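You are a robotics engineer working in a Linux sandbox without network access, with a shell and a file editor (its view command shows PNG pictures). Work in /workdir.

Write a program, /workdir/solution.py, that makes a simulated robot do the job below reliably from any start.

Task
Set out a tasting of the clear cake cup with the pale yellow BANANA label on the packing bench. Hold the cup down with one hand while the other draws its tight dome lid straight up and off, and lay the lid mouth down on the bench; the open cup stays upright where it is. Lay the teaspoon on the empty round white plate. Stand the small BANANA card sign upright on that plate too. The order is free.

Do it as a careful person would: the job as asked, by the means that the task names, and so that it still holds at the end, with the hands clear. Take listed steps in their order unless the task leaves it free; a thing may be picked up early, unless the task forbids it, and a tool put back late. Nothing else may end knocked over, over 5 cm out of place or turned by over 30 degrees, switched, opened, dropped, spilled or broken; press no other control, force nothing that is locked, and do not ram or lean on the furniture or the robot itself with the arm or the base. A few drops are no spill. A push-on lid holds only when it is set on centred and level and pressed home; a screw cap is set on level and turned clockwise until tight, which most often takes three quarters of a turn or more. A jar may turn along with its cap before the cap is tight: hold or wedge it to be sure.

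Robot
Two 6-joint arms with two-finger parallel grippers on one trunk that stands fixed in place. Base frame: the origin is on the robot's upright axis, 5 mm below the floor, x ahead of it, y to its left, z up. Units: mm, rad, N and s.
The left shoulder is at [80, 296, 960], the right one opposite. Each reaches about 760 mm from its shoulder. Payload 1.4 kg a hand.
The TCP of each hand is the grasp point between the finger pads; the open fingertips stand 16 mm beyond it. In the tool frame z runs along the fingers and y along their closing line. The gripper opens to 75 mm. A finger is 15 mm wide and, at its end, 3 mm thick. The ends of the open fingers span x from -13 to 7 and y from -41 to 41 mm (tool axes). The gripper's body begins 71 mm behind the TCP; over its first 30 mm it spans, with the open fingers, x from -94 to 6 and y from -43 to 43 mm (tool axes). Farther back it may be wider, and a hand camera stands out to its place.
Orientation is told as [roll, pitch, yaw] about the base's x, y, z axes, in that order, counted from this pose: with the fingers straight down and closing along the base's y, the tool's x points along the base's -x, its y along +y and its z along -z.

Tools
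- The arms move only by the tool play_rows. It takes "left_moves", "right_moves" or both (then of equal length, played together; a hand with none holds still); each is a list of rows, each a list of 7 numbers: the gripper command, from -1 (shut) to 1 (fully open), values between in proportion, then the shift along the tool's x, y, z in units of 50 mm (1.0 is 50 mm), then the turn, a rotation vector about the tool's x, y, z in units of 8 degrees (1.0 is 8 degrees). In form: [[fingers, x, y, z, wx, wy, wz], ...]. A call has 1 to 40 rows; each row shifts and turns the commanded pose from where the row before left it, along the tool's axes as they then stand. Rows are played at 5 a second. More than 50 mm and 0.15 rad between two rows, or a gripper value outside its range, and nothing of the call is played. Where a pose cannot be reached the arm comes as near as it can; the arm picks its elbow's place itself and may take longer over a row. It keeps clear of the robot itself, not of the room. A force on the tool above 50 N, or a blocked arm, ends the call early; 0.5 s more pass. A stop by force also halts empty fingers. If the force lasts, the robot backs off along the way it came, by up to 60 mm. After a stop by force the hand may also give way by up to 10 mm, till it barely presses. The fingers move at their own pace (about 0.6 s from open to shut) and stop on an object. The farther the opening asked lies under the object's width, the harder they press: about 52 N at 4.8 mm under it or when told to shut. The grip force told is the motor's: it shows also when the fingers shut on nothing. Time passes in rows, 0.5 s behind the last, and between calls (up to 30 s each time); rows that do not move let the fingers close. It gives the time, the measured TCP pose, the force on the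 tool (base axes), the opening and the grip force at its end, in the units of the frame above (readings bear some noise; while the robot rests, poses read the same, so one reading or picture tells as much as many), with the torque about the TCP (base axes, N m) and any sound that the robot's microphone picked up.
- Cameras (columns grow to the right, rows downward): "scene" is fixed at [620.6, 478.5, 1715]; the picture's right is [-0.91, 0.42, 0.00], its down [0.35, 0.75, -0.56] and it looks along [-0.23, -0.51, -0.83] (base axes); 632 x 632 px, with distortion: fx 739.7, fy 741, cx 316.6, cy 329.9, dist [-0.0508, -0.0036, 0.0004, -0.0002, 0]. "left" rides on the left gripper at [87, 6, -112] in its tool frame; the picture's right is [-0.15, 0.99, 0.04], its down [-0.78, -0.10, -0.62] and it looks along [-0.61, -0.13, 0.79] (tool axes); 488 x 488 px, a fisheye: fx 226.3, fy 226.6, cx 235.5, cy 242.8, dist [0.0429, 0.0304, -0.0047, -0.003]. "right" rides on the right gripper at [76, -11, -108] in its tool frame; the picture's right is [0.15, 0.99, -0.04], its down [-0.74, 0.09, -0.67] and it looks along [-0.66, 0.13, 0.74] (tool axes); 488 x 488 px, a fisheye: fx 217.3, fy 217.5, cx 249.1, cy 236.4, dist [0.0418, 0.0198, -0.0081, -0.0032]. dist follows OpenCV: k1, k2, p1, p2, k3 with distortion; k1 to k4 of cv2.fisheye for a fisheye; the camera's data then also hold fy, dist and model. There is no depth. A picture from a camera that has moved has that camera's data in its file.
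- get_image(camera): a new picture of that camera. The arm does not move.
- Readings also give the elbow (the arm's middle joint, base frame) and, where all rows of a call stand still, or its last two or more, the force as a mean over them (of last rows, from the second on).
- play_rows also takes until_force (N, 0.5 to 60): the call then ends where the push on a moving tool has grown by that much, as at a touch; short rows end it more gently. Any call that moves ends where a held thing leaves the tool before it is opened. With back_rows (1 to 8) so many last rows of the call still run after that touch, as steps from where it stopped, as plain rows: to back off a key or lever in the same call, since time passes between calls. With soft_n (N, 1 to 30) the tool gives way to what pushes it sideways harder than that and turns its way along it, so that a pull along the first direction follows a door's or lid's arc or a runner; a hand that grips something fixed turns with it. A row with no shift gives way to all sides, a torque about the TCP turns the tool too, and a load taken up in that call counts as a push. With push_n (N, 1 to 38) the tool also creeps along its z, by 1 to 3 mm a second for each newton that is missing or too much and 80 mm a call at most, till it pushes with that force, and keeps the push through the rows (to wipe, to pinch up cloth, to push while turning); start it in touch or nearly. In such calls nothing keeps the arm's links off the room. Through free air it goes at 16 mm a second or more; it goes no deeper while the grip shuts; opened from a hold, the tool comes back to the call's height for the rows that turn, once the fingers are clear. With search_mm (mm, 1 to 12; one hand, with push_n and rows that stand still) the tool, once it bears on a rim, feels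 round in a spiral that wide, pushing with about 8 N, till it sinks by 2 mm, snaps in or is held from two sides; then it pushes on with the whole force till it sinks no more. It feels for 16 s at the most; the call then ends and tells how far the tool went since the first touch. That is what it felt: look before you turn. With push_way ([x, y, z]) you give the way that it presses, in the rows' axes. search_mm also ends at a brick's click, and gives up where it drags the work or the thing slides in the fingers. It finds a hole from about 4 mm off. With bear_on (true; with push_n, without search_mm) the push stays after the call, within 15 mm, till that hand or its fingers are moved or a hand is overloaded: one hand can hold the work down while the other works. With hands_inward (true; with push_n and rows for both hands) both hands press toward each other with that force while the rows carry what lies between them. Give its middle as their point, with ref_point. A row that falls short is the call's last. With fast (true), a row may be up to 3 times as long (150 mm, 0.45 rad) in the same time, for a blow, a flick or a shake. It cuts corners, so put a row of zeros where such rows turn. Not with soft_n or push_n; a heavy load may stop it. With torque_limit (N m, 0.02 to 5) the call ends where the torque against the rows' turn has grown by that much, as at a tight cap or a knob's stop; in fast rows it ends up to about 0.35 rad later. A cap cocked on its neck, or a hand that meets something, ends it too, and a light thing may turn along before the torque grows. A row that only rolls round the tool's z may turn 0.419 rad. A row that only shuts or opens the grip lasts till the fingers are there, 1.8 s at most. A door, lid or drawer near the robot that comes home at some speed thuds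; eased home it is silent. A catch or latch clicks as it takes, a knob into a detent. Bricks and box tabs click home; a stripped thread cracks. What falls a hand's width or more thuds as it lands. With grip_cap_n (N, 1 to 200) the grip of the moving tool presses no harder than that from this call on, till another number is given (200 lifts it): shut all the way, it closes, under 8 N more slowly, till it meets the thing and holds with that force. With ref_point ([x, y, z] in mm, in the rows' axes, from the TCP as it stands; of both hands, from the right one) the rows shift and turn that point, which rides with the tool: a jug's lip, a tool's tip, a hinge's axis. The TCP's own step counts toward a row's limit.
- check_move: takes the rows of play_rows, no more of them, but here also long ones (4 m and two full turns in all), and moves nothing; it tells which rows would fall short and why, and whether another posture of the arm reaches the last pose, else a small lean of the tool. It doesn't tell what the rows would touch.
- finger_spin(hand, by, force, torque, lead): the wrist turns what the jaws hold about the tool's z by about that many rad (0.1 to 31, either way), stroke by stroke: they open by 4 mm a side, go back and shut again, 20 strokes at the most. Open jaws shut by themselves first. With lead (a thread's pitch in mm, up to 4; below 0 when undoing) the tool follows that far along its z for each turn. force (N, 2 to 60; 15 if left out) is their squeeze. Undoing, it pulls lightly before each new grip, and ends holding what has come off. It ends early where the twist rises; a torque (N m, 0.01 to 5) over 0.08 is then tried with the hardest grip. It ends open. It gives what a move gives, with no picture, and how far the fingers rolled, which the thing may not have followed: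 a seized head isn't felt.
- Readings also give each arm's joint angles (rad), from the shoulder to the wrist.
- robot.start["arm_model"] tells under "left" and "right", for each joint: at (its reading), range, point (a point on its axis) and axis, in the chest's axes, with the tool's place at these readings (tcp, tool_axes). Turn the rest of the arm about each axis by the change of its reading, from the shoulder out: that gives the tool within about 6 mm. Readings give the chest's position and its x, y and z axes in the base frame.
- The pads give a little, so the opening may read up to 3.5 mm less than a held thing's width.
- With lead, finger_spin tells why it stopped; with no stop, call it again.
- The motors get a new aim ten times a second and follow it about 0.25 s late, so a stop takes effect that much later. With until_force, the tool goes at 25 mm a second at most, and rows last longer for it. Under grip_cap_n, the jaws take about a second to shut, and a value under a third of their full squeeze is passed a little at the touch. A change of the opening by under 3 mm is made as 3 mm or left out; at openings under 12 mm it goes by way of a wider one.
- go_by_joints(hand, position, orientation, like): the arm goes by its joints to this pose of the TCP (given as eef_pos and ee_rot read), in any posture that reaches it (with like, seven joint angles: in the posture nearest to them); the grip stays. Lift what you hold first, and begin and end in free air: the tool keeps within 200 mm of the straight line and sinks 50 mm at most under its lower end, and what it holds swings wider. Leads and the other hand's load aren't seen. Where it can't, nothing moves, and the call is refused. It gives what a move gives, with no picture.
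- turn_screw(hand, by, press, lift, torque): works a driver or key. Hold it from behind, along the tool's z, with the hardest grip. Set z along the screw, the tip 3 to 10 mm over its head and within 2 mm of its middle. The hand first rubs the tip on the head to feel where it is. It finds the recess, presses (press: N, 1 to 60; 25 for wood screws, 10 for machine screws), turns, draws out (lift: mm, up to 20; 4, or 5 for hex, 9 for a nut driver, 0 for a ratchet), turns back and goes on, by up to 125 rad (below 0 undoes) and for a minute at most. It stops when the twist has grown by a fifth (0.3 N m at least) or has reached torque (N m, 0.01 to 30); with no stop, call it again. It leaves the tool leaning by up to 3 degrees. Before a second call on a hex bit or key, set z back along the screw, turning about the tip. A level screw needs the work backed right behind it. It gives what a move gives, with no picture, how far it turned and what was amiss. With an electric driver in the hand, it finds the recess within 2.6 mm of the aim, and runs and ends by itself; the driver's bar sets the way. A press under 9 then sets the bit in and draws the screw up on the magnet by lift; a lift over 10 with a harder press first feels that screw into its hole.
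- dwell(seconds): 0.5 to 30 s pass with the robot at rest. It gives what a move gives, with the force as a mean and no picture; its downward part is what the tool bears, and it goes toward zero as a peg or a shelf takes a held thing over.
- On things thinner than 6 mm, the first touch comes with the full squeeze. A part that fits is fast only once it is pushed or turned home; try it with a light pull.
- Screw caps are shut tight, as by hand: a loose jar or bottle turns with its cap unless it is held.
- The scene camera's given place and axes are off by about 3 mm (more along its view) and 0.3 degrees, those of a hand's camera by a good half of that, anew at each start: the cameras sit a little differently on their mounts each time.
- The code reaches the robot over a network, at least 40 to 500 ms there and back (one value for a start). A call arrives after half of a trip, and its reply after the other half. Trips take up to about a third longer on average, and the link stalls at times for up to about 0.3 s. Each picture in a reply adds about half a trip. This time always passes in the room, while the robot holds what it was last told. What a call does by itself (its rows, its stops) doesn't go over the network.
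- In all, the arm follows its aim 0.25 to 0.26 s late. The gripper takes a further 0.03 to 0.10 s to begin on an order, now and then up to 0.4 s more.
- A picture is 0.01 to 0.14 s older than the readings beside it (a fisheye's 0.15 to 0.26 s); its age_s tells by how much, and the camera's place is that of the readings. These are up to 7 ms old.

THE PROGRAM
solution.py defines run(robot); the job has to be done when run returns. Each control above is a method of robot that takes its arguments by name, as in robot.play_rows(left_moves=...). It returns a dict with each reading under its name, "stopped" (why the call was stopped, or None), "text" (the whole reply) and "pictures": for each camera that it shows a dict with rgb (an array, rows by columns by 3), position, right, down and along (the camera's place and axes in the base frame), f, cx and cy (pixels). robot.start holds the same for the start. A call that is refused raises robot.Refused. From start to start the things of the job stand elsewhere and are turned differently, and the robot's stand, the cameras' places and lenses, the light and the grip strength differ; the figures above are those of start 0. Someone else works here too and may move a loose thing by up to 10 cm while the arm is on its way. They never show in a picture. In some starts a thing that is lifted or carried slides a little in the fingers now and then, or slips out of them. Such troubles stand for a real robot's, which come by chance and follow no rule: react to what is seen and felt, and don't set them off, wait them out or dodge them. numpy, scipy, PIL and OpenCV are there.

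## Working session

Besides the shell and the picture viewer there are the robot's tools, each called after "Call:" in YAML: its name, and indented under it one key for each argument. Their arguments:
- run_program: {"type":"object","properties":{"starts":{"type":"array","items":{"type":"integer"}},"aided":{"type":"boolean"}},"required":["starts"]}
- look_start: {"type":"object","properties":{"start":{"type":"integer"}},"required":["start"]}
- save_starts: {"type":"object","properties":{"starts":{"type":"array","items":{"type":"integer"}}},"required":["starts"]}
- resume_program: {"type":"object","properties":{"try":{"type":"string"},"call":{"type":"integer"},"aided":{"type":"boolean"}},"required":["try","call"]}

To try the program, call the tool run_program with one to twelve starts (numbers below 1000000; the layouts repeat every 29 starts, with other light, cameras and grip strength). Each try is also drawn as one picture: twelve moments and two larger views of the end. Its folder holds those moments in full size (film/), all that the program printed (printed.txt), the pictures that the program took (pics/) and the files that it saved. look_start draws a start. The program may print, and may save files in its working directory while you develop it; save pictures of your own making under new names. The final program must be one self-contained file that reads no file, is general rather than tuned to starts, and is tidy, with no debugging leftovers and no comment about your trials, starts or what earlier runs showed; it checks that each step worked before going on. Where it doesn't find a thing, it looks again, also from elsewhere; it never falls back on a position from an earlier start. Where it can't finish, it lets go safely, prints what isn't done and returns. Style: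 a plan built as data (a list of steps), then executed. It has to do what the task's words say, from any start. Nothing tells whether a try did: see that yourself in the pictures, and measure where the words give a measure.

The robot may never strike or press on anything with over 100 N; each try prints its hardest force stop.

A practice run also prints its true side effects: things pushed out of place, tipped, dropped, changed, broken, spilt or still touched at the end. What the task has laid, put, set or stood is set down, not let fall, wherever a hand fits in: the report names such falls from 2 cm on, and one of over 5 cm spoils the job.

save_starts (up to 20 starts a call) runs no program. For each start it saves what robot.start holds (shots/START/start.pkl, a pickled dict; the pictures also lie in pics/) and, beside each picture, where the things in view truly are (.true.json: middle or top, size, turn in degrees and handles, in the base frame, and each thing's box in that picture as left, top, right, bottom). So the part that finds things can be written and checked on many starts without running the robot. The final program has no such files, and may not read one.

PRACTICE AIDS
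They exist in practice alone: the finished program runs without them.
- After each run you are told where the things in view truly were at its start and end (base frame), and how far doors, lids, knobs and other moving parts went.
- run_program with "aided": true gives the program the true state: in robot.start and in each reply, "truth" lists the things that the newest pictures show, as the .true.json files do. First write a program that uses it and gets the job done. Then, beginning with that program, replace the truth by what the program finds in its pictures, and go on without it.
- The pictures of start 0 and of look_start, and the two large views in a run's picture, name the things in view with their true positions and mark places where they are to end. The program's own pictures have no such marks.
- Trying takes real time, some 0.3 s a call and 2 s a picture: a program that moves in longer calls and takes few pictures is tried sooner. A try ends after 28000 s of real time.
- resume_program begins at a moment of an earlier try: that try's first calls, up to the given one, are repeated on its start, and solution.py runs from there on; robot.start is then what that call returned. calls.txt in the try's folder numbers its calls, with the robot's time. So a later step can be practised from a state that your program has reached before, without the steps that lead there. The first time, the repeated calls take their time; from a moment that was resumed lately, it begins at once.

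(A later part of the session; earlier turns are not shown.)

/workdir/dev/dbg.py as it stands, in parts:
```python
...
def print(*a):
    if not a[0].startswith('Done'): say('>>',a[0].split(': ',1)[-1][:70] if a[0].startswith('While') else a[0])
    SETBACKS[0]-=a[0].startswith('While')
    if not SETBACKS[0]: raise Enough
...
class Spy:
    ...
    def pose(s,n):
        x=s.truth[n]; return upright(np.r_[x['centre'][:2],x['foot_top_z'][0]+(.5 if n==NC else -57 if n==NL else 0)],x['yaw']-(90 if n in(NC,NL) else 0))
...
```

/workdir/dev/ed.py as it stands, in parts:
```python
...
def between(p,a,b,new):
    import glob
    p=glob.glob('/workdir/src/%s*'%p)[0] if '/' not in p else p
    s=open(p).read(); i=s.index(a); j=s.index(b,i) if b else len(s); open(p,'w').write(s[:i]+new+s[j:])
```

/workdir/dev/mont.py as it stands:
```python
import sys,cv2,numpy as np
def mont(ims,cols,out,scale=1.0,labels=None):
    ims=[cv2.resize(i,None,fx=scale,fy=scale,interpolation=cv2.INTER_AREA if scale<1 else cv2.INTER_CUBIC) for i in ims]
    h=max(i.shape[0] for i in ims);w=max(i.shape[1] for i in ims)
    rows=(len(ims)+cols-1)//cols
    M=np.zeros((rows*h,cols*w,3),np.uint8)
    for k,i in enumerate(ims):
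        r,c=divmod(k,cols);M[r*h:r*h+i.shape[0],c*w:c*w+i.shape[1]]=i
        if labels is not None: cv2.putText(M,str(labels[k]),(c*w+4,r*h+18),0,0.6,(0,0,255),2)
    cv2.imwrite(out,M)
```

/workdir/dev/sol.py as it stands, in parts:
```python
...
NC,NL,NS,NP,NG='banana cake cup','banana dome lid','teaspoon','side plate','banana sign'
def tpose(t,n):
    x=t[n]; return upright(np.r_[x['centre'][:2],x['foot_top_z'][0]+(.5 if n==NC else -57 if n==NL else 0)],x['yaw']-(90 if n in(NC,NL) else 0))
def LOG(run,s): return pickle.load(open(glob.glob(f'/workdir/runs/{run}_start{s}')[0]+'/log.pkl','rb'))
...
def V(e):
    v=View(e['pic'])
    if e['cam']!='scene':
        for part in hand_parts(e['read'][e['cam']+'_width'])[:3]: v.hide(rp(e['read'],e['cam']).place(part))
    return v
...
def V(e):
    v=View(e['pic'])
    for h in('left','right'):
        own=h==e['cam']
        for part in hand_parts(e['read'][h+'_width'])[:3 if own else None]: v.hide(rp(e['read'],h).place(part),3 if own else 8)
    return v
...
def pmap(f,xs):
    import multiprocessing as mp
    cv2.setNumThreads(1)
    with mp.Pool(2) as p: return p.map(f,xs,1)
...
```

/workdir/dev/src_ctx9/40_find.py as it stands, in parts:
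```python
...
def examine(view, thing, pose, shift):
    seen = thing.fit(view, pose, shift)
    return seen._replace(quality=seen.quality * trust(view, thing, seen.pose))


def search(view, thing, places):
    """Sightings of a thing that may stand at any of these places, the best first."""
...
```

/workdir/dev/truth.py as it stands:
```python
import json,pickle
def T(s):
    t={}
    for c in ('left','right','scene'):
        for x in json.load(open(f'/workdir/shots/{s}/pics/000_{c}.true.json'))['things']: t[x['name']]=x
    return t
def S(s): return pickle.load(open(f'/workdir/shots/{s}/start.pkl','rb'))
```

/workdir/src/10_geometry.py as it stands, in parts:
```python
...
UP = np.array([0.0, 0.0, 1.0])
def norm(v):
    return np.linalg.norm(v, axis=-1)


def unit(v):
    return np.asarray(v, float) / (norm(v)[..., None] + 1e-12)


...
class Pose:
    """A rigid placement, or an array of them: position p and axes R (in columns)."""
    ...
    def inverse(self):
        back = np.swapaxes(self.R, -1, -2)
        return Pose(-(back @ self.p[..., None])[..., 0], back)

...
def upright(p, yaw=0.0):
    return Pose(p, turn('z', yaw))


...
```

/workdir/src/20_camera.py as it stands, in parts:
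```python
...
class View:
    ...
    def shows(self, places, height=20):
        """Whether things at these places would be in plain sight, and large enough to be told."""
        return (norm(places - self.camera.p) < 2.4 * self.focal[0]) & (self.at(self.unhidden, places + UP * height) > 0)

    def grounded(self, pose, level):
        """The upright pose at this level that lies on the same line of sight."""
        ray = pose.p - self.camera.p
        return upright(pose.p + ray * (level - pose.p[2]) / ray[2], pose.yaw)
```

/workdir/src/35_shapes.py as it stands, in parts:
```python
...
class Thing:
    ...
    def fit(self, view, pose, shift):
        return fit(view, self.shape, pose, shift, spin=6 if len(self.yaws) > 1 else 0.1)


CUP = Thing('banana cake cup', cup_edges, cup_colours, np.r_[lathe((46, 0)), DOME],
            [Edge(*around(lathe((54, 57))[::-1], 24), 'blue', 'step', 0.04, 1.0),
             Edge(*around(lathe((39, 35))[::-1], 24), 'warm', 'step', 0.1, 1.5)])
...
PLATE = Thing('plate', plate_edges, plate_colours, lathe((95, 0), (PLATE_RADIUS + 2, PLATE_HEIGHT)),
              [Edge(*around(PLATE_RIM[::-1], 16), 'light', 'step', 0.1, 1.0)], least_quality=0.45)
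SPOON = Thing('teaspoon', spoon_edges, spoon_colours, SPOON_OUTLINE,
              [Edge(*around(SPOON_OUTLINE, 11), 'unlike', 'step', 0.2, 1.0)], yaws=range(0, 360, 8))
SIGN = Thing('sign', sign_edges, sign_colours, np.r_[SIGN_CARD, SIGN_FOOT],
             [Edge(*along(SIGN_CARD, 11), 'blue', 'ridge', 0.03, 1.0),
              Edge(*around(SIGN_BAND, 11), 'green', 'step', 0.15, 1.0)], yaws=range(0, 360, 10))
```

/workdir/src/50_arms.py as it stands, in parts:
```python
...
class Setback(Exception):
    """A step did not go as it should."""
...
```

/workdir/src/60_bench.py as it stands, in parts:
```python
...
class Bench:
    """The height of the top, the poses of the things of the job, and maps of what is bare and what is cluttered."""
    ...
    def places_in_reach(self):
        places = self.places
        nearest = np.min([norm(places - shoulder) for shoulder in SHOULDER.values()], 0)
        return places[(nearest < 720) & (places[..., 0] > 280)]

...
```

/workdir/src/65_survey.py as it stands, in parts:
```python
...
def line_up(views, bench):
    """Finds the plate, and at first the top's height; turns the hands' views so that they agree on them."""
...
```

```bash
cd /workdir && cat dev/o1.py; echo ------; cat dev/o4.py; echo -----; cat dev/m1.py; ls runs/057_start144 runs/057_start144/pics | head -40; cat src/40_find* src/30_fit*
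```

```text
exec(open('/workdir/dev/sol.py').read())
ims=[]
for a in eval(sys.argv[1]):
    L=[e for e in LOG(*a[:2]) if e['tag']=='survey']; k=3*(a[2] if len(a)>2 else 0)
    ims+=[cv2.resize(e['pic']['rgb'][...,::-1],(488,488),interpolation=cv2.INTER_AREA) for e in L[k:k+3]]
mont(ims,3,'/workdir/dev/z.png',float(sys.argv[2]) if len(sys.argv)>2 else 0.9)
------
exec(open('/workdir/dev/sol.py').read())
ims=[]
for a in eval(sys.argv[1]):
    L=LOG(*a[:2]); k=[i for i,e in enumerate(L) if e['cam']=='scene' and e['tag']=='survey'][a[2] if len(a)>2 else 0]; es=L[k:k+3]; views=[V(e) for e in es]; t=es[2]['truth']
    bench=Bench(); line_up(views,bench)
    for v in views:
        s,_=stage(v,bench,False); im=v.rgb[...,::-1].astype(np.float32)*(0.45+0.55*s.unhidden[...,None]); im[...,1]+=35*s.bare*s.unhidden; im[s.foreground[:,1],s.foreground[:,0],2]+=90
        ims.append(cv2.resize(np.clip(im,0,255).astype(np.uint8),(420,420),interpolation=cv2.INTER_AREA))
mont(ims,3,'/workdir/dev/z.png')
-----
import os; os.environ['OMP_NUM_THREADS']=os.environ['OPENBLAS_NUM_THREADS']='1'
exec(open('/workdir/dev/sol.py').read())
def one(a):
    L=LOG(*a[:2]); k=[i for i,e in enumerate(L) if e['cam']=='scene' and e['tag']=='survey'][a[2] if len(a)>2 else 0]; es=L[k:k+3]; views=[V(e) for e in es]; t=es[2]['truth']
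    t0=time.time(); bench=Bench(); line_up(views,bench); o=['%s'%(a[1:],)]
    off=NL in t and norm(tpose(t,NL).p-tpose(t,NC).p)>20
    for th,N in(*(((OPEN_CUP,NC),(LID,NL)) if off else ((CUP,NC),)),(SPOON,NS),(SIGN,NG)):
        S=sorted(sightings(views,bench,th),key=lambda x:-x.quality); T=tpose(t,N)
        ok=[norm((x.pose.p-T.p)[:2])<30 and(len(th.yaws)==1 or abs(wrap(x.pose.yaw-T.yaw))<18) for x in S]
        g=[x for x,k in zip(S,ok) if k]; b=[x for x,k in zip(S,ok) if not k]
        o.append((('%.2f e%d'%(g[0].quality,norm((g[0].pose.p-T.p)[:2]))) if g else 'NONE')+(' bad %.2f @%d'%(b[0].quality,norm((b[0].pose.p-T.p)[:2])) if b else '')+('' if ok[:1]==[True] else ' !!!'))
        if S: bench.poses[th]=S[0].pose
    print(' | '.join(o),'%.0fs'%(time.time()-t0),flush=True)
J=eval(sys.argv[1]); pmap(one,J)
runs/057_start144:
calls.txt
dbg.txt
film
film.png
log.pkl
moves.pkl
pics
printed.txt
solution.py

runs/057_start144/pics:
000_left.json
000_left.png
000_right.json
000_right.png
000_scene.json
000_scene.png
006_scene.json
006_scene.png
008_left.json
008_left.png
012_right.json
012_right.png
018_right.json
018_right.png
024_scene.json
024_scene.png
026_left.json
026_left.png
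030_right.json
030_right.png
041_right.json
041_right.png
047_scene.json
047_scene.png
049_left.json
049_left.png
053_right.json
053_right.png


# ---------------------------------------------------------------- finding things in a picture

def confined(view, places):
    """A view cut down to the even surface on which most of these places lie, with its bare pixels and the others."""
    light = blur(np.log(cv2.medianBlur(view.rgb, 5).mean(-1) + 12), 1)
    even = (cv2.morphologyEx(light, cv2.MORPH_GRADIENT, disc(2)) < 0.085) & (view.unhidden > 0)
    count, regions = cv2.connectedComponents(cv2.erode(even.astype(np.uint8), disc(2)), connectivity=4)
    hits = view.at(regions, places)
    sizes = np.bincount(hits, minlength=count) * (np.arange(count) > 0)
    shades = np.bincount(hits, view.at(light, places), count) / np.maximum(sizes, 1)
    alike = (sizes > 0.1 * sizes.max()) & (np.abs(shades - shades[np.argmax(sizes)]) < 0.25)
    view, bounds = copy(view), np.zeros_like(view.unhidden)
    view.bare = cv2.dilate(alike[regions].astype(np.float32), disc(3))
    if view.bare.any():
        cv2.fillConvexPoly(bounds, cv2.convexHull(cv2.findNonZero(view.bare)), 1)
    view.unhidden = view.unhidden * cv2.erode(bounds, disc(2))
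    lines = cv2.morphologyEx(blur(view.layers['light'], 0.8), cv2.MORPH_GRADIENT, disc(1)) > 0.06
    view.foreground = np.argwhere(cv2.erode(view.unhidden, disc(3)) * (view.bare == 0) * lines)[:, ::-1]
    return view


def edge_maps(view, edge, tolerance):
    """For 16 directions of its normal: how well this kind of edge shows near each pixel, beyond the clutter there."""
    column, row = np.meshgrid(*[np.arange(-8.0, 9.0)] * 2)
    maps = []
    for x, y, _ in heading(np.arange(16) * 22.5):
        across, lengthwise = x * column + y * row, x * row - y * column
        bells = [np.exp(-0.5 * ((across - offset) / 0.7) ** 2 - 0.5 * (lengthwise / 3) ** 2)
                 for offset in ((0, -3, 3) if edge.kind == 'ridge' else (-1.5, 1.5))]
        inside, *outside = [cv2.filter2D(view.layers[edge.layer], -1, bell / bell.sum()) for bell in bells]
        signal = (inside - np.max(outside, 0)) / edge.contrast
        signal = (signal if edge.kind == 'border' else np.maximum(signal, 0)) ** 2
        maps.append(cv2.dilate(signal / (1 + signal) * view.unhidden, disc(tolerance)))
    return np.array(maps) - 0.5 * blur(np.mean(maps, 0), 2 * tolerance)


def likely_poses(view, thing, places, calm):
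    """For each yaw, the few distinct places at which the thing's sketch suits the picture best, with scores."""
    scores = np.zeros((len(thing.yaws), len(places)))
    slopes = np.moveaxis(view.pixels(places + np.eye(3)[:, None]) - view.pixels(places), 0, 1)
    for edge in thing.sketch:
        maps = edge_maps(view, edge, 3)
        for score, axes in zip(scores, turn('z', thing.yaws)):
            direction = np.round(azimuth(edge.tangents @ axes.T @ slopes) / 22.5 - 4).astype(int) % 16
            row, column = view.cells(places[:, None] + edge.points @ axes.T)
            score += edge.weight * calm * maps[direction, row, column].sum(1)
    for score, yaw in zip(scores, thing.yaws):
        for _ in range(5):
            if score.max(initial=0) > 0:
                place = places[np.argmax(score)]
                yield score.max(), upright(place, yaw)
                score[norm(places - place) < 40] = 0


def trust(view, thing, pose):
    """Whether a pose has the thing's colours, and its outline covers the foreground near it; from 0 to 1."""
    corners = view.outline(pose.place(thing.solid))[:, 0]
    outward = unit(np.roll(corners, -1, 0) - corners)[:, ::-1] * (1, -1)
    near = view.foreground[np.all((view.foreground > corners.min(0) - 25) & (view.foreground < corners.max(0) + 25), 1)]
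    outside = (near @ outward.T - np.sum(corners * outward, 1)).max(1)
    return thing.colours(view, pose) * (np.sum(outside < 4) + 20) / (np.sum(outside < 25) + 20)


def examine(view, thing, pose, shift):
    seen = thing.fit(view, pose, shift)
    return seen._replace(quality=seen.quality * trust(view, thing, seen.pose))


def search(view, thing, places):
    """Sightings of a thing that may stand at any of these places, the best first."""
    places = places[view.shows(places)]
    ring = view.cells(places[:, None] + lathe((75, 10))[::3])
    calm = view.bare[ring].sum(1) / (view.unhidden[ring].sum(1) + 2)
    guesses = sorted(likely_poses(view, thing, places[calm > 0.25], np.minimum(calm[calm > 0.25], 1) ** 0.5),
                     key=lambda guess: -guess[0] * (trust(view, thing, guess[1]) + 0.1))
    return sorted((examine(view, thing, pose, 4) for _, pose in guesses[:10]), key=lambda seen: -seen.quality)


# ---------------------------------------------------------------- fitting a shape's edges to a picture

# An edge shows in one layer as a 'step' (lighter inside), a 'border' (lighter on either side) or a 'ridge'.
Edge = namedtuple('Edge', 'points tangents layer kind contrast weight')
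# Quality is the share of the shape's edges that the picture bears out beyond chance.
Sighting = namedtuple('Sighting', 'pose quality')


def lathe(*profile):
    return np.concatenate([radius * heading(np.arange(0, 360, 5)) + UP * z for radius, z in profile])


def along(line, step):
    """Evenly spaced points on a polyline, and its tangents there."""
    lengths = np.r_[0, np.cumsum(norm(np.diff(line, axis=0)))]
    marks = np.arange(step / 2, lengths[-1], step) + np.array([[-step / 3], [0], [step / 3]])
    before, points, after = np.stack([np.interp(marks, lengths, axis) for axis in np.transpose(line)], -1)
    return points, unit(after - before)


def around(loop, step):
    return along(np.r_[loop, loop[:1]], step)


def flattened(points, eye):
    ahead = unit(UP * 30 - eye)
    across = unit(np.cross((0.01, 0.02, 1), ahead))
    seen = (points - eye) @ np.c_[across, np.cross(ahead, across), ahead]
    return (1000 * seen[:, :2] / np.maximum(seen[:, 2:], 1)).astype(np.float32)


def silhouette(solid, eye, step):
    return around(solid[cv2.convexHull(flattened(solid, eye), returnPoints=False)[:, 0]], step)


def beside(solid, eye, points, tangents):
    """The part of an edge that lies outside a convex solid's silhouette."""
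    hull = cv2.convexHull(flattened(solid, eye))
    keep = np.array([cv2.pointPolygonTest(hull, spot.tolist(), True) < -8 for spot in flattened(points, eye)])
    return points[keep], tangents[keep]


def edge_peaks(view, edge, pixels, normals, span):
    """How well the picture shows this kind of edge along each normal, in half pixels up to `span` either way."""
    lines = pixels[:, None] + np.arange(-span - 3, span + 3.1, 0.5)[:, None] * normals[:, None]
    sideways = (normals[:, ::-1] * (-1, 1))[:, None]
    values = np.mean([sample(view.layers[edge.layer], lines + k * sideways) for k in (-1.3, 0, 1.3)], 0)
    if edge.kind == 'ridge':
        signal = values[:, 5:-5] - np.maximum(values[:, :-10], values[:, 10:])
    else:
        signal = values[:, 3:-7] - values[:, 7:-3]
    signal = (np.abs(signal) if edge.kind == 'border' else signal) / edge.contrast
    middle = signal[:, 1:-1]
    peaks = (middle >= signal[:, :-2]) & (middle > signal[:, 2:]) & (middle > 0)
    return peaks * middle ** 2 / (1 + middle ** 2) * sample(view.unhidden, lines[:, 6:-6])


def widened(peaks, width):
    wide = peaks.copy()
    for k in range(1, min(int(2.5 * width) + 1, peaks.shape[1])):
        fade = np.exp(-0.5 * (k / width) ** 2)
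        np.maximum(wide[:, k:], peaks[:, :-k] * fade, out=wide[:, k:])
        np.maximum(wide[:, :-k], peaks[:, k:] * fade, out=wide[:, :-k])
    wide[:, [0, -1]] = 0
    return wide


def pixel_spread(slopes, covariance):
    return np.median(np.sqrt(np.sum(slopes @ covariance * slopes, 1)))


def best_change(peaks, weights, slopes, covariance, penalty):
    """Cross-entropy search for the small change of pose that lays the most edge points on peaks."""
    dice = np.random.default_rng(0)
    mean, (count, length) = np.zeros(6), peaks.shape
    for _ in range(14):
        table = widened(peaks, max(1.4, 0.7 * pixel_spread(slopes, covariance)))
        trials = mean + dice.standard_normal((500, 6)) @ np.linalg.cholesky(covariance).T
        trials[0] = mean
        columns = 2 * trials @ slopes.T + (length - 1) / 2
        support = sample(table, np.stack(np.broadcast_arrays(columns, np.arange(count)), -1))
        best = trials[np.argsort(penalty(trials) - support @ weights)[:50]]
        scatter = best - (0.6 * best.mean(0) + 0.4 * mean)
        mean, covariance = best.mean(0), scatter.T @ scatter / len(best) + 0.05 * covariance
    return mean, support[0] - table[:, [1, 2, -3, -2]].mean(1)


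def fit(view, shape, pose, shift=7.0, lean=2.0, spin=6.0):
    """Refines a pose, known to about so many mm and degrees, on the edges that `shape(eye)` predicts."""
    sway = np.r_[np.cross(np.eye(3), pose.p - view.camera.p).T, np.eye(3)] * (0.04 if view.fisheye else 0.005)
    prior = np.diag(np.r_[shift, shift, min(shift, 7), np.radians([lean, lean, spin])] ** 2) + sway @ sway.T
    stiffness, total = np.linalg.inv(prior), np.zeros(6)

    def penalty(changes):
        return 0.5 * np.sum((changes + total) @ stiffness * (changes + total), 1)

    for narrowing in (1, 0.3, 0.12):
        edges = shape(pose.inverse().place(view.camera.p))
        owner = np.repeat(np.arange(len(edges)), [len(edge.points) for edge in edges])
        points = pose.place(np.concatenate([edge.points for edge in edges]))
        tangents = np.concatenate([edge.tangents for edge in edges]) @ pose.R.T
        pixels = view.pixels(points)
        normals = unit(view.pixels(points + 0.1 * tangents) - pixels)[:, ::-1] * (1, -1)
        drift = np.sum((view.pixels(points + 0.1 * np.eye(3)[:, None]) - pixels) * normals, -1).T / 0.1
        slopes = np.c_[drift, np.cross(points - pose.p, drift)]
        span = int(np.clip(2.5 * narrowing * pixel_spread(slopes, prior), 8, 60))
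        peaks = np.concatenate([edge_peaks(view, edges[k], pixels[owner == k], normals[owner == k], span)
                                for k in np.unique(owner)]).astype(np.float32)
        weights = np.array([edge.weight for edge in edges])[owner]
        change, support = best_change(peaks, weights, slopes, prior * narrowing ** 2, penalty)
        pose = Pose(pose.p + change[:3], from_rotvec(change[3:]) @ pose.R)
        total += change
    shown = sample(view.unhidden, pixels)
    return Sighting(pose, support @ weights / max(shown @ weights, 0.5 * weights.sum()))
```

```bash
cd /workdir && python3 dev/o4.py "[('057',144)]"; python3 dev/m1.py "[('057',144)]"; cat dev/sol.py
```

```text
(144,) | 0.12 e27 bad 0.47 @44 !!! | NONE bad 0.81 @56 !!! | 0.83 e10 bad 0.09 @7 31s
import glob,sys,pickle,time,json
sys.path.insert(0,'/workdir/dev')
for _f in sorted(glob.glob('/workdir/src/[0-9]*.py')): exec(compile(open(_f).read(),_f,'exec'))
from truth import T as TR,S as ST
from mont import mont
np.set_printoptions(precision=1, suppress=True, linewidth=200)
NC,NL,NS,NP,NG='banana cake cup','banana dome lid','teaspoon','side plate','banana sign'
def tpose(t,n):
    x=t[n]; return upright(np.r_[x['centre'][:2],x['foot_top_z'][0]+(.5 if n==NC else -57 if n==NL else 0)],x['yaw']-(90 if n in(NC,NL) else 0))
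def LOG(run,s): return pickle.load(open(glob.glob(f'/workdir/runs/{run}_start{s}')[0]+'/log.pkl','rb'))
def rp(d,h): return Pose(d[h+'_eef_pos'],Rotation.from_euler('xyz',d[h+'_ee_rot']).as_matrix()@np.diag([-1,1,-1]))
def V(e):
    v=View(e['pic'])
    if e['cam']!='scene':
        for part in hand_parts(e['read'][e['cam']+'_width'])[:3]: v.hide(rp(e['read'],e['cam']).place(part))
    return v
def crop(v,p,mm,size=400,pts=None):
    c=v.pixels(p); r=max(8,int(mm*v.focal[0]/norm(p-v.camera.p))); S=size/(2*r)
    M=np.array([[S,0,size/2-S*c[0]],[0,S,size/2-S*c[1]]])
    im=cv2.warpAffine(v.rgb[...,::-1].copy(),M,(size,size),flags=cv2.INTER_CUBIC)
    if pts is not None:
        for u in (v.pixels(pts)-c)*S+size/2: cv2.circle(im,(int(round(u[0])),int(round(u[1]))),1,(0,0,255),-1)
    return im
def epts(v,shape,p): return p.place(np.concatenate([e.points for e in shape(p.inverse().place(v.camera.p))]))
def MOV(run,s): return pickle.load(open(f'/workdir/runs/{run}_start{s}/moves.pkl','rb'))
def V(e):
    v=View(e['pic'])
    for h in('left','right'):
        own=h==e['cam']
        for part in hand_parts(e['read'][h+'_width'])[:3 if own else None]: v.hide(rp(e['read'],h).place(part),3 if own else 8)
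    return v
def say(*a): pass
def pmap(f,xs):
    import multiprocessing as mp
    cv2.setNumThreads(1)
    with mp.Pool(2) as p: return p.map(f,xs,1)
def BENCH(run,s,k=0):
    L=LOG(run,s); i=[i for i,e in enumerate(L) if 'bench' in e][k]; views=[V(e) for e in L[i-2:i+1]]; b=Bench()
    P={th:Pose(*L[i]['bench'][th.name]) for th in (CUP,OPEN_CUP,LID,PLATE,SPOON,SIGN) if th.name in L[i]['bench']}
    b.poses=dict(P); b.level=P[PLATE].p[2]; line_up(views,b); b.poses=P; chart(views,b); return b
class FA:
    def __init__(s,side): s.side=side
class FB:
    left,right=arms=FA('left'),FA('right')
```

View /workdir/dev/z.png

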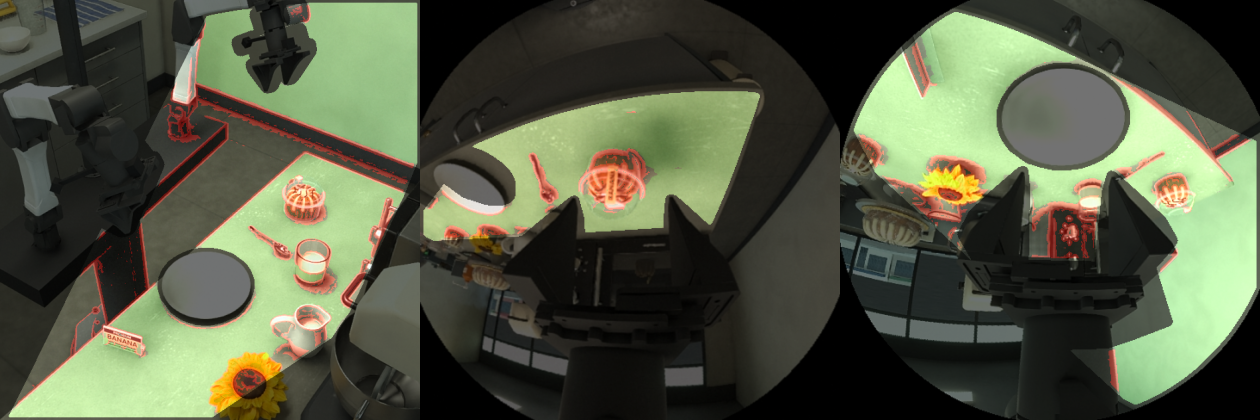

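```bash
cd /workdir && cat > dev/q1.py <<'EOF'
import os; os.environ['OMP_NUM_THREADS']=os.environ['OPENBLAS_NUM_THREADS']='1'
exec(open('/workdir/dev/sol.py').read())
def one(a):
    L=LOG(*a[:2]); k=[i for i,e in enumerate(L) if e['cam']=='scene' and e['tag']=='survey'][a[2] if len(a)>2 else 0]; es=L[k:k+3]; views=[V(e) for e in es]; t=es[2]['truth']
    bench=Bench(); T=tpose(t,NP); o=[str(a),str(T.p)]
    for e,v in zip(es,views):
        S=search(v,PLATE,bench.places_in_reach())[:2]
        o.append(e['cam']+' '+' '.join('%.2f %s'%(s.quality,s.pose.p-T.p) for s in S)+' shows %d'%v.shows(T.p))
        if v.fisheye:
            s=examine(v,PLATE,T,7); o.append('ex %.2f %s'%(s.quality,s.pose.p-T.p))
    print(' | '.join(o),flush=True)
pmap(one,eval(sys.argv[1]))
EOF
python3 dev/q1.py "[('057',144),('057',144,1)]"; cat src/35_shapes* | sed -n 1,176p; cat src/20_camera*
```

```text
('057', 144) | [ 510. -245.  891.] | scene 0.89 [ 0.   1.7 -2.7] 0.19 [ 69.  522.7   9.2] shows 1 | left 0.15 [  7.8 190.    8.5] 0.04 [-29.5 178.5   2.1] shows 0 | ex 0.85 [  4.3 -14.6  24.9] | right 0.86 [11.4 -2.5 15. ] 0.18 [ 32.  272.1  47.3] shows 1 | ex 0.86 [11.1 -2.5 15.2]
('057', 144, 1) | [ 510. -245.  891.] | scene 0.89 [ 0.1  1.7 -2.6] 0.19 [ 69.2 522.9   8.9] shows 1 | left 0.23 [139.5 289.5  10.2] 0.14 [  8.5 187.6   6.6] shows 0 | ex 0.86 [  4.5 -15.2  23.7] | right 0.86 [11.3 -2.1 14.6] 0.75 [12.4 -1.6 13.3] shows 1 | ex 0.88 [10.9 -2.2 14.9]


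# ---------------------------------------------------------------- the things' shapes, with their origins underneath

# The cup's x points to the label. The lid's shape is told in the cup's axes.
LID_MOUTH, LID_TOP, LID_RADIUS = 57.0, 93.0, 55.5
CUP_WALL = lathe((44.5, 0), (46.5, 2), (49.8, 56))
CUP_RIM = lathe((53, 55), (53, 56.5))
FLANGE = lathe((54, 54.8), (54, 58.8), (53, 59.8))
DOME = lathe((LID_RADIUS, LID_MOUTH), (46, 78), (28, LID_TOP))
CAKE = lathe((37.6, 4), (39.8, 12), (40, 35), (37.5, 50), (30.6, 60), (22, 64))
LABEL = vector((17, 27, 36, 43.5, 48, 50.7), -1.3, (94.8, 94.8, 88, 80, 71, 63))
MIRROR = np.array([1, -1, 1])

PLATE_RADIUS, PLATE_FLAT_RADIUS, PLATE_HEIGHT, PLATE_FLOOR = 100.0, 74.0, 20.0, 9.0
PLATE_RIM = lathe((PLATE_RADIUS, PLATE_HEIGHT - 1))

# The spoon's x points to its bowl.
SPOON_BOWL = lathe((1, 9.5), (0.97, 7.5), (0.8, 3.5), (0.4, 0.5)) * (22.5, 14.2, 1) + (47, 0, 0)
SPOON_SIDE = vector((22, 10, -10, -40, -62, -70), (1.5, 1.5, 2.3, 3.4, 4, 2), (10.2, 12.5, 9.2, 3.5, 3, 3))
SPOON_HANDLE = np.r_[SPOON_SIDE * MIRROR, SPOON_SIDE[::-1]]
SPOON_OUTLINE = np.r_[SPOON_HANDLE, heading(np.arange(160, -161, -20)) * (22.5, 14.2, 0) + (47, 0, 9)]

# The sign's card runs along its x and leans back, toward its y, over the foot.
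SIGN_LEAN = 15.5
SIGN_FRONT = -turn('x', -SIGN_LEAN)[:, 1]
SIGN_CARD = vector((-43.5, -43.5, 43.5, 43.5), (-13, 0, 0, -13), (3, 49, 49, 3))
SIGN_BAND = vector((-42, 42, 42, -42), (-3.5, -3.5, -0.8, -0.8), (36.5, 36.5, 46, 46))
SIGN_FOOT = vector((-43.5, -43.5, 43.5, 43.5), (-13, 14.5, 14.5, -13), 3)


def lid_edges(eye):
    return [Edge(*around(lathe((28, 92.4)), 4), 'blue', 'ridge', 0.04, 0.6),
            Edge(*silhouette(FLANGE, eye, 4), 'blue', 'step', 0.05, 1.0)]


def open_cup_edges(eye, rim=CUP_RIM):
    return [Edge(*silhouette(rim, eye, 4), 'blue', 'step', 0.05, 1.0),
            Edge(*beside(rim, eye, *silhouette(CUP_WALL, eye, 4)), 'blue', 'step', 0.05, 1.0),
            Edge(*silhouette(CAKE, eye, 4), 'warm', 'step', 0.15, 0.6)]


def cup_edges(eye):
    return lid_edges(eye)[:1] + open_cup_edges(eye, FLANGE)


def plate_edges(eye):
    return [Edge(*silhouette(PLATE_RIM, eye, 5), 'light', 'step', 0.1, 1.0)]


def spoon_edges(eye):
    outline = np.concatenate([silhouette(SPOON_BOWL, eye, 2.2), beside(SPOON_BOWL, eye, *along(SPOON_HANDLE, 3.5))], 1)
    return [Edge(*outline, 'unlike', 'step', 0.25, 0.5), Edge(*outline, 'busy', 'step', 0.25, 0.6),
            Edge(*outline, 'light', 'border', 0.15, 0.4)]


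def facing(eye):
    """The cosine between the card's front and the way to the eye."""
    return SIGN_FRONT @ unit(eye - SIGN_CARD.mean(0))


def sign_edges(eye):
    edges = [Edge(*along(SIGN_CARD[[0, 3]], 3), 'blue', 'border', 0.06, 0.7),
             Edge(*beside(SIGN_CARD, eye, *along(SIGN_FOOT, 3)), 'blue', 'border', 0.04, 0.7)]
    for a, b, weight in zip(SIGN_CARD, SIGN_CARD[1:], (0.7, 1.0, 0.7)):
        points, tangents = along(np.array([a, b]), 3)
        half = 1.9 * unit(np.cross(b - a, eye - a))
        both_sides = np.r_[points + half, points - half], np.r_[-tangents, tangents]
        edges.append(Edge(*both_sides, 'blue', 'step', 0.06, weight))
    if facing(eye) > 0.3:
        edges.append(Edge(*around(SIGN_BAND, 3), 'green', 'step', 0.2, 1.0))
    return edges


def surroundings(view, layer, pose):
    return np.median(view.at(view.layers[layer], pose.place(lathe((60, 0), (80, 0)))))


def stands_out(view, layer, pose, points, percentile=50):
    """How much more of a layer these points of a thing show than its surroundings."""
    return np.percentile(view.at(view.layers[layer], pose.place(points)), percentile) - surroundings(view, layer, pose)


def ramp(value, low, high):
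    return np.clip((value - low) / (high - low), 0, 1)


def label_scores(view, pose, turns):
    """For each further turn of the lid: how much the label's place looks like a light, lemon strip."""
    middle, tangents = along(LABEL, 1.5)
    poses = pose @ upright((0, 0, 0), turns)
    sight = unit(poses.inverse().place(view.camera.p)[:, None] - middle)
    frontal = np.abs(np.sum(np.cross(tangents, (0, 1, 0)) * sight, -1)) + 0.1

    def strips(layer, *offsets):
        values = [sample(view.layers[layer], view.pixels(poses.place(middle + (0, y, 0)))) for y in offsets]
        return np.array(values) - surroundings(view, layer, pose)

    margins = strips('green', -5.5, 5.5).min(0)
    contrast = np.clip(margins - strips('green', -9.5, 9.5).mean(0), -0.15, 0.15)
    lemon = np.maximum(strips('lemon', -5, -2, 2, 5), 0).mean(0)
    return np.average(np.maximum(margins, -0.15) + contrast + 2 * lemon, 1, frontal)


def turned_to_label(views, pose):
    turns = np.arange(360)
    scores = sum(label_scores(view, CUP.fit(view, pose, 6).pose, turns) for view in views if view.shows(pose.p))
    return pose @ upright((0, 0, 0), turns[np.argmax(scores)])


def label_colours(view, pose):
    return ramp(label_scores(view, pose, np.arange(0, 360, 4)).max(), 0.05, 0.25)


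def cake_colours(view, pose):
    return ramp(stands_out(view, 'warm', pose, lathe((15, 35), (30, 35)), 70), 0.1, 0.25)


def cup_colours(view, pose):
    return cake_colours(view, pose) * label_colours(view, pose)


def plate_colours(view, pose):
    light = view.at(view.layers['light'], pose.place(np.array([lathe((80, 15)), lathe((130, 10))])))
    return ramp(np.percentile(light[0] - light[1], 60), 0.03, 0.12)


def spoon_colours(view, pose):
    bowl = lathe((0.2, 8), (0.5, 8), (0.8, 8)) * (22.5, 14.2, 1) + (47, 0, 0)
    dark, bright = stands_out(view, 'light', pose, bowl, (15, 95))
    colourless = ramp(stands_out(view, 'warm', pose, bowl, 70), 0.3, 0.15)
    return ramp(dark, -0.2, -0.5) * ramp(bright - dark, 0.15, 0.45) * colourless


def sign_colours(view, pose):
    """From the front the card is yellow under a dark band; from behind it is plain. Its rim is light."""
    def field(*heights):
        x, z = combinations(np.arange(-36, 37, 8), heights)
        return vector(x, (z - 49) * np.tan(np.radians(SIGN_LEAN)), z)

    text = field(8, 16, 24, 32)
    yellow, body = stands_out(view, 'warm', pose, text, 65), stands_out(view, 'green', pose, text, 65)
    band, rim = stands_out(view, 'green', pose, field(39, 43), 30), stands_out(view, 'light', pose, field(49), 25)
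    front = facing(pose.inverse().place(view.camera.p))
    if front > 0.3:
        return ramp(yellow, 0.02, 0.1) * ramp(body - band, 0.15, 0.4)
    plain = ramp(yellow, 0.18, 0.04) * ramp(band, -0.6, -0.3) * ramp(stands_out(view, 'busy', pose, text), 1.4, 0.6)
    return ramp(rim, -0.5, -0.1) * (plain if front < 0 else 1)


@dataclass(eq=False)
class Thing:
    name: str
    shape: Callable  # the edges that it shows to an eye, given in its own axes
    colours: Callable  # how well the colours in a view bear out a pose, from 0 to 1
    solid: np.ndarray
    sketch: list  # a few edges that look alike from every side
    yaws: range = range(1)
    least_quality: float = 0.2

    def fit(self, view, pose, shift):
        return fit(view, self.shape, pose, shift, spin=6 if len(self.yaws) > 1 else 0.1)


CUP = Thing('banana cake cup', cup_edges, cup_colours, np.r_[lathe((46, 0)), DOME],
            [Edge(*around(lathe((54, 57))[::-1], 24), 'blue', 'step', 0.04, 1.0),
             Edge(*around(lathe((39, 35))[::-1], 24), 'warm', 'step', 0.1, 1.5)])
OPEN_CUP = Thing('open cup', open_cup_edges, cake_colours, CUP.solid, CUP.sketch)
LID = Thing('lid', lid_edges, label_colours, DOME, CUP.sketch[:1])
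PLATE = Thing('plate', plate_edges, plate_colours, lathe((95, 0), (PLATE_RADIUS + 2, PLATE_HEIGHT)),
              [Edge(*around(PLATE_RIM[::-1], 16), 'light', 'step', 0.1, 1.0)], least_quality=0.45)
SPOON = Thing('teaspoon', spoon_edges, spoon_colours, SPOON_OUTLINE,
              [Edge(*around(SPOON_OUTLINE, 11), 'unlike', 'step', 0.2, 1.0)], yaws=range(0, 360, 8))
SIGN = Thing('sign', sign_edges, sign_colours, np.r_[SIGN_CARD, SIGN_FOOT],
             [Edge(*along(SIGN_CARD, 11), 'blue', 'ridge', 0.03, 1.0),
              Edge(*around(SIGN_BAND, 11), 'green', 'step', 0.15, 1.0)], yaws=range(0, 360, 10))


# ---------------------------------------------------------------- pictures

def blur(image, sigma):
    return cv2.GaussianBlur(image.astype(np.float32), (0, 0), sigma)


def disc(radius):
    size = 2 * int(round(radius)) + 1
    return cv2.getStructuringElement(cv2.MORPH_ELLIPSE, (size, size))


def sample(image, pixels):
    shape = pixels.shape[:-1]
    at = pixels.astype(np.float32).reshape(-1, shape[-1], 2)
    values = cv2.remap(image, at[..., 0], at[..., 1], cv2.INTER_LINEAR, borderMode=cv2.BORDER_REPLICATE)
    return values.reshape(shape + image.shape[2:])


def picture_layers(rgb):
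    colours = np.log(blur(rgb, 0.7) + 12)
    light, (red, green, blue) = colours.mean(-1), cv2.split(colours)
    background = np.log(cv2.medianBlur(rgb, 53).astype(np.float32) + 12)
    unlike = np.tanh((np.abs(colours - background).mean(-1) / 0.3) ** 2)
    busy = np.tanh((cv2.morphologyEx(blur(light, 0.6), cv2.MORPH_GRADIENT, disc(1)) / 0.25) ** 2)
    return {'light': light, 'green': green, 'blue': blue, 'warm': red - blue, 'lemon': 3.5 * green - 2.5 * red - blue,
            'unlike': cv2.morphologyEx(unlike, cv2.MORPH_CLOSE, disc(3)),
            'busy': cv2.erode(cv2.dilate(busy, disc(4)), disc(5))}


class View:
    """One picture, its camera's geometry, and the layers in which things are sought."""

    def __init__(self, picture):
        self.rgb = np.ascontiguousarray(picture['rgb'], np.uint8)
        axes = np.array([picture['right'], picture['down'], picture['along']]).T
        self.camera = Pose(picture['position'], Rotation.from_matrix(axes).as_matrix())
        self.focal = np.array([picture['f'], picture.get('fy', picture['f'])])
        self.centre = np.array([picture['cx'], picture['cy']])
        self.lens = np.array(picture.get('dist', np.zeros(5)))
        self.fisheye = picture.get('model') == 'fisheye'
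        self.layers = picture_layers(self.rgb)
        self.bare, self.foreground = np.ones(self.rgb.shape[:2], np.float32), np.zeros((0, 2))
        self.unhidden = np.zeros_like(self.bare)
        self.unhidden[3:-3, 3:-3] = 1
        if self.fisheye:
            self.unhidden *= cv2.erode((blur(self.rgb.max(-1), 1) > 9).astype(np.uint8), disc(5))

    def pixels(self, points):
        seen = (points - self.camera.p) @ self.camera.R
        k = self.lens
        if self.fisheye:
            radius = norm(seen[..., :2]) + 1e-9
            angle = np.arctan2(radius, seen[..., 2])
            stretch = np.polyval([k[3], k[2], k[1], k[0], 1], np.minimum(angle ** 2, 1.9))
            flat = seen[..., :2] * (angle * stretch / radius)[..., None]
        else:
            flat = seen[..., :2] / np.maximum(seen[..., 2:], 1)
            square = np.minimum(np.sum(flat ** 2, -1, keepdims=True), 1.5)
            skew = np.array([k[3], k[2]])
            flat = flat * (np.polyval([k[4], k[1], k[0], 1], square) + 2 * (flat @ skew)[..., None]) + square * skew
        return flat * self.focal + self.centre

    def cells(self, points):
        cells = np.clip(self.pixels(points).round(), 0, np.array(self.unhidden.shape[::-1]) - 1).astype(int)
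        return cells[..., 1], cells[..., 0]

    def at(self, image, points):
        return image[self.cells(points)]

    def outline(self, points):
        return cv2.convexHull(np.clip(self.pixels(points), -3000, 3000).round().astype(np.int32))

    def hide(self, points, margin=3):
        """Marks the part of the picture that a convex body covers."""
        if np.max((points - self.camera.p) @ self.camera.R[:, 2]) > 0:
            hull = self.outline(points)
            cv2.fillConvexPoly(self.unhidden, hull, 0)
            cv2.polylines(self.unhidden, [hull], True, 0, 2 * margin + 1)

    def without(self, solids):
        view = copy(self)
        view.unhidden = self.unhidden.copy()
        for points in solids:
            view.hide(points)
        return view

    def shows(self, places, height=20):
        """Whether things at these places would be in plain sight, and large enough to be told."""
        return (norm(places - self.camera.p) < 2.4 * self.focal[0]) & (self.at(self.unhidden, places + UP * height) > 0)

    def grounded(self, pose, level):
        """The upright pose at this level that lies on the same line of sight."""
        ray = pose.p - self.camera.p
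        return upright(pose.p + ray * (level - pose.p[2]) / ray[2], pose.yaw)
```

```bash
cd /workdir && cat > /tmp/e.py <<'EOF'
exec(open('/workdir/dev/ed.py').read())
between('65','def line_up','def stage','''def line_up(views, bench):
    """Finds the plate, and at first the top's height; turns the hands' views so that they agree on them."""
    plates = {view: seen for view in views for seen in search(view, PLATE, bench.places_in_reach())[:1]
              if seen.quality > PLATE.least_quality}
    if not plates:
        raise Setback('the plate is not to be seen')
    best = max(plates, key=lambda view: plates[view].quality - 0.25 * view.fisheye)
    if PLATE not in bench.poses:
        bench.level = plates[best].pose.p[2]
    middle = best.grounded(plates[best].pose, bench.level).p
    bench.poses[PLATE] = upright(middle)
    for view in views:
        pose, quality = plates.get(view) or examine(view, PLATE, PLATE.fit(view, upright(middle), 7).pose, 7)
        if quality > PLATE.least_quality:
            eye, normal = view.camera.p, pose.R[:, 2] if view.fisheye else UP
            swing, _ = Rotation.align_vectors([unit(middle - eye), UP], [unit(pose.p - eye), normal])
            view.camera = Pose(middle + swing.apply(eye - pose.p), swing.as_matrix() @ view.camera.R)


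''')
EOF
cp -r src dev/src_ctx10a; cat dev/ed.py; python3 /tmp/e.py; sed -n 18,45p src/65*
cat > dev/q2.py <<'EOF'
import os; os.environ['OMP_NUM_THREADS']=os.environ['OPENBLAS_NUM_THREADS']='1'
exec(open('/workdir/dev/sol.py').read())
def one(a):
    L=LOG(*a[:2]); k=[i for i,e in enumerate(L) if e['cam']=='scene' and e['tag']=='survey'][a[2] if len(a)>2 else 0]; es=L[k:k+3]; views=[V(e) for e in es]; t=es[2]['truth']
    raw=[copy(v) for v in views]
    bench=Bench(); T=tpose(t,NP); o=[]
    line_up(views,bench)
    for e,v,r in zip(es,views,raw):
        if v.fisheye and not r.shows(T.p):
            s=e['cam']+(' turned %.1f'%np.degrees(Rotation.from_matrix(v.camera.R@r.camera.R.T).magnitude()))
            for th,N in((CUP,NC),(SPOON,NS),(SIGN,NG)):
                P=tpose(t,N)
                if r.shows(P.p):
                    f=fit(v,th.shape,P,7); f=fit(v,th.shape,f.pose,7)
                    back=r.camera@(v.camera.inverse()@f.pose)
                    s+=' | %s q%.2f e%d raw%d'%(th.name[-5:],f.quality,norm(v.grounded(f.pose,bench.level).p-P.p),norm(r.grounded(back,bench.level).p-P.p))
            o.append(s)
    if o: print(a[1],*o,flush=True)
import re
J=[(m[1],int(m[2])) for d in sorted(glob.glob('/workdir/runs/05[1237]_start*')) if os.path.exists(d+'/log.pkl') for m in [re.search(r'(\d+)_start(\d+)$',d)] if m]
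pmap(one,J)
EOF
time python3 dev/q2.py
```

```text
def sub(p,a,b):
    import glob
    p=glob.glob('/workdir/src/%s*'%p)[0] if '/' not in p else p
    s=open(p).read(); assert s.count(a)==1,(p,a,s.count(a)); open(p,'w').write(s.replace(a,b))
def between(p,a,b,new):
    import glob
    p=glob.glob('/workdir/src/%s*'%p)[0] if '/' not in p else p
    s=open(p).read(); i=s.index(a); j=s.index(b,i) if b else len(s); open(p,'w').write(s[:i]+new+s[j:])
    for arm, pose in zip(body.arms, lookouts):
        arm.travel(pose, bench.high_road)
        views.append(arm.view())
        arm.travel(PARKED[arm.side], bench.high_road)
    return views


def line_up(views, bench):
    """Finds the plate, and at first the top's height; turns the hands' views so that they agree on them."""
    plates = {view: seen for view in views for seen in search(view, PLATE, bench.places_in_reach())[:1]
              if seen.quality > PLATE.least_quality}
    if not plates:
        raise Setback('the plate is not to be seen')
    best = max(plates, key=lambda view: plates[view].quality - 0.25 * view.fisheye)
    if PLATE not in bench.poses:
        bench.level = plates[best].pose.p[2]
    middle = best.grounded(plates[best].pose, bench.level).p
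    bench.poses[PLATE] = upright(middle)
    for view in views:
        pose, quality = plates.get(view) or examine(view, PLATE, PLATE.fit(view, upright(middle), 7).pose, 7)
        if quality > PLATE.least_quality:
            eye, normal = view.camera.p, pose.R[:, 2] if view.fisheye else UP
            swing, _ = Rotation.align_vectors([unit(middle - eye), UP], [unit(pose.p - eye), normal])
            view.camera = Pose(middle + swing.apply(eye - pose.p), swing.as_matrix() @ view.camera.R)


def stage(view, bench, on_plate):
    """A view confined to the top or to the plate, with the known things on it masked, and the places there."""
132 right turned 2.1 | sign q0.35 e12 raw24
127 left turned 0.8 | e cup q0.50 e13 raw5 | spoon q0.43 e11 raw5
143 left turned 3.7 | e cup q0.45 e4 raw3 | spoon q0.42 e3 raw14
144 left turned 6.7 | e cup q0.41 e8 raw46 | spoon q0.48 e5 raw57
real	0m34.042s
user	1m3.700s
sys	0m2.009s
```

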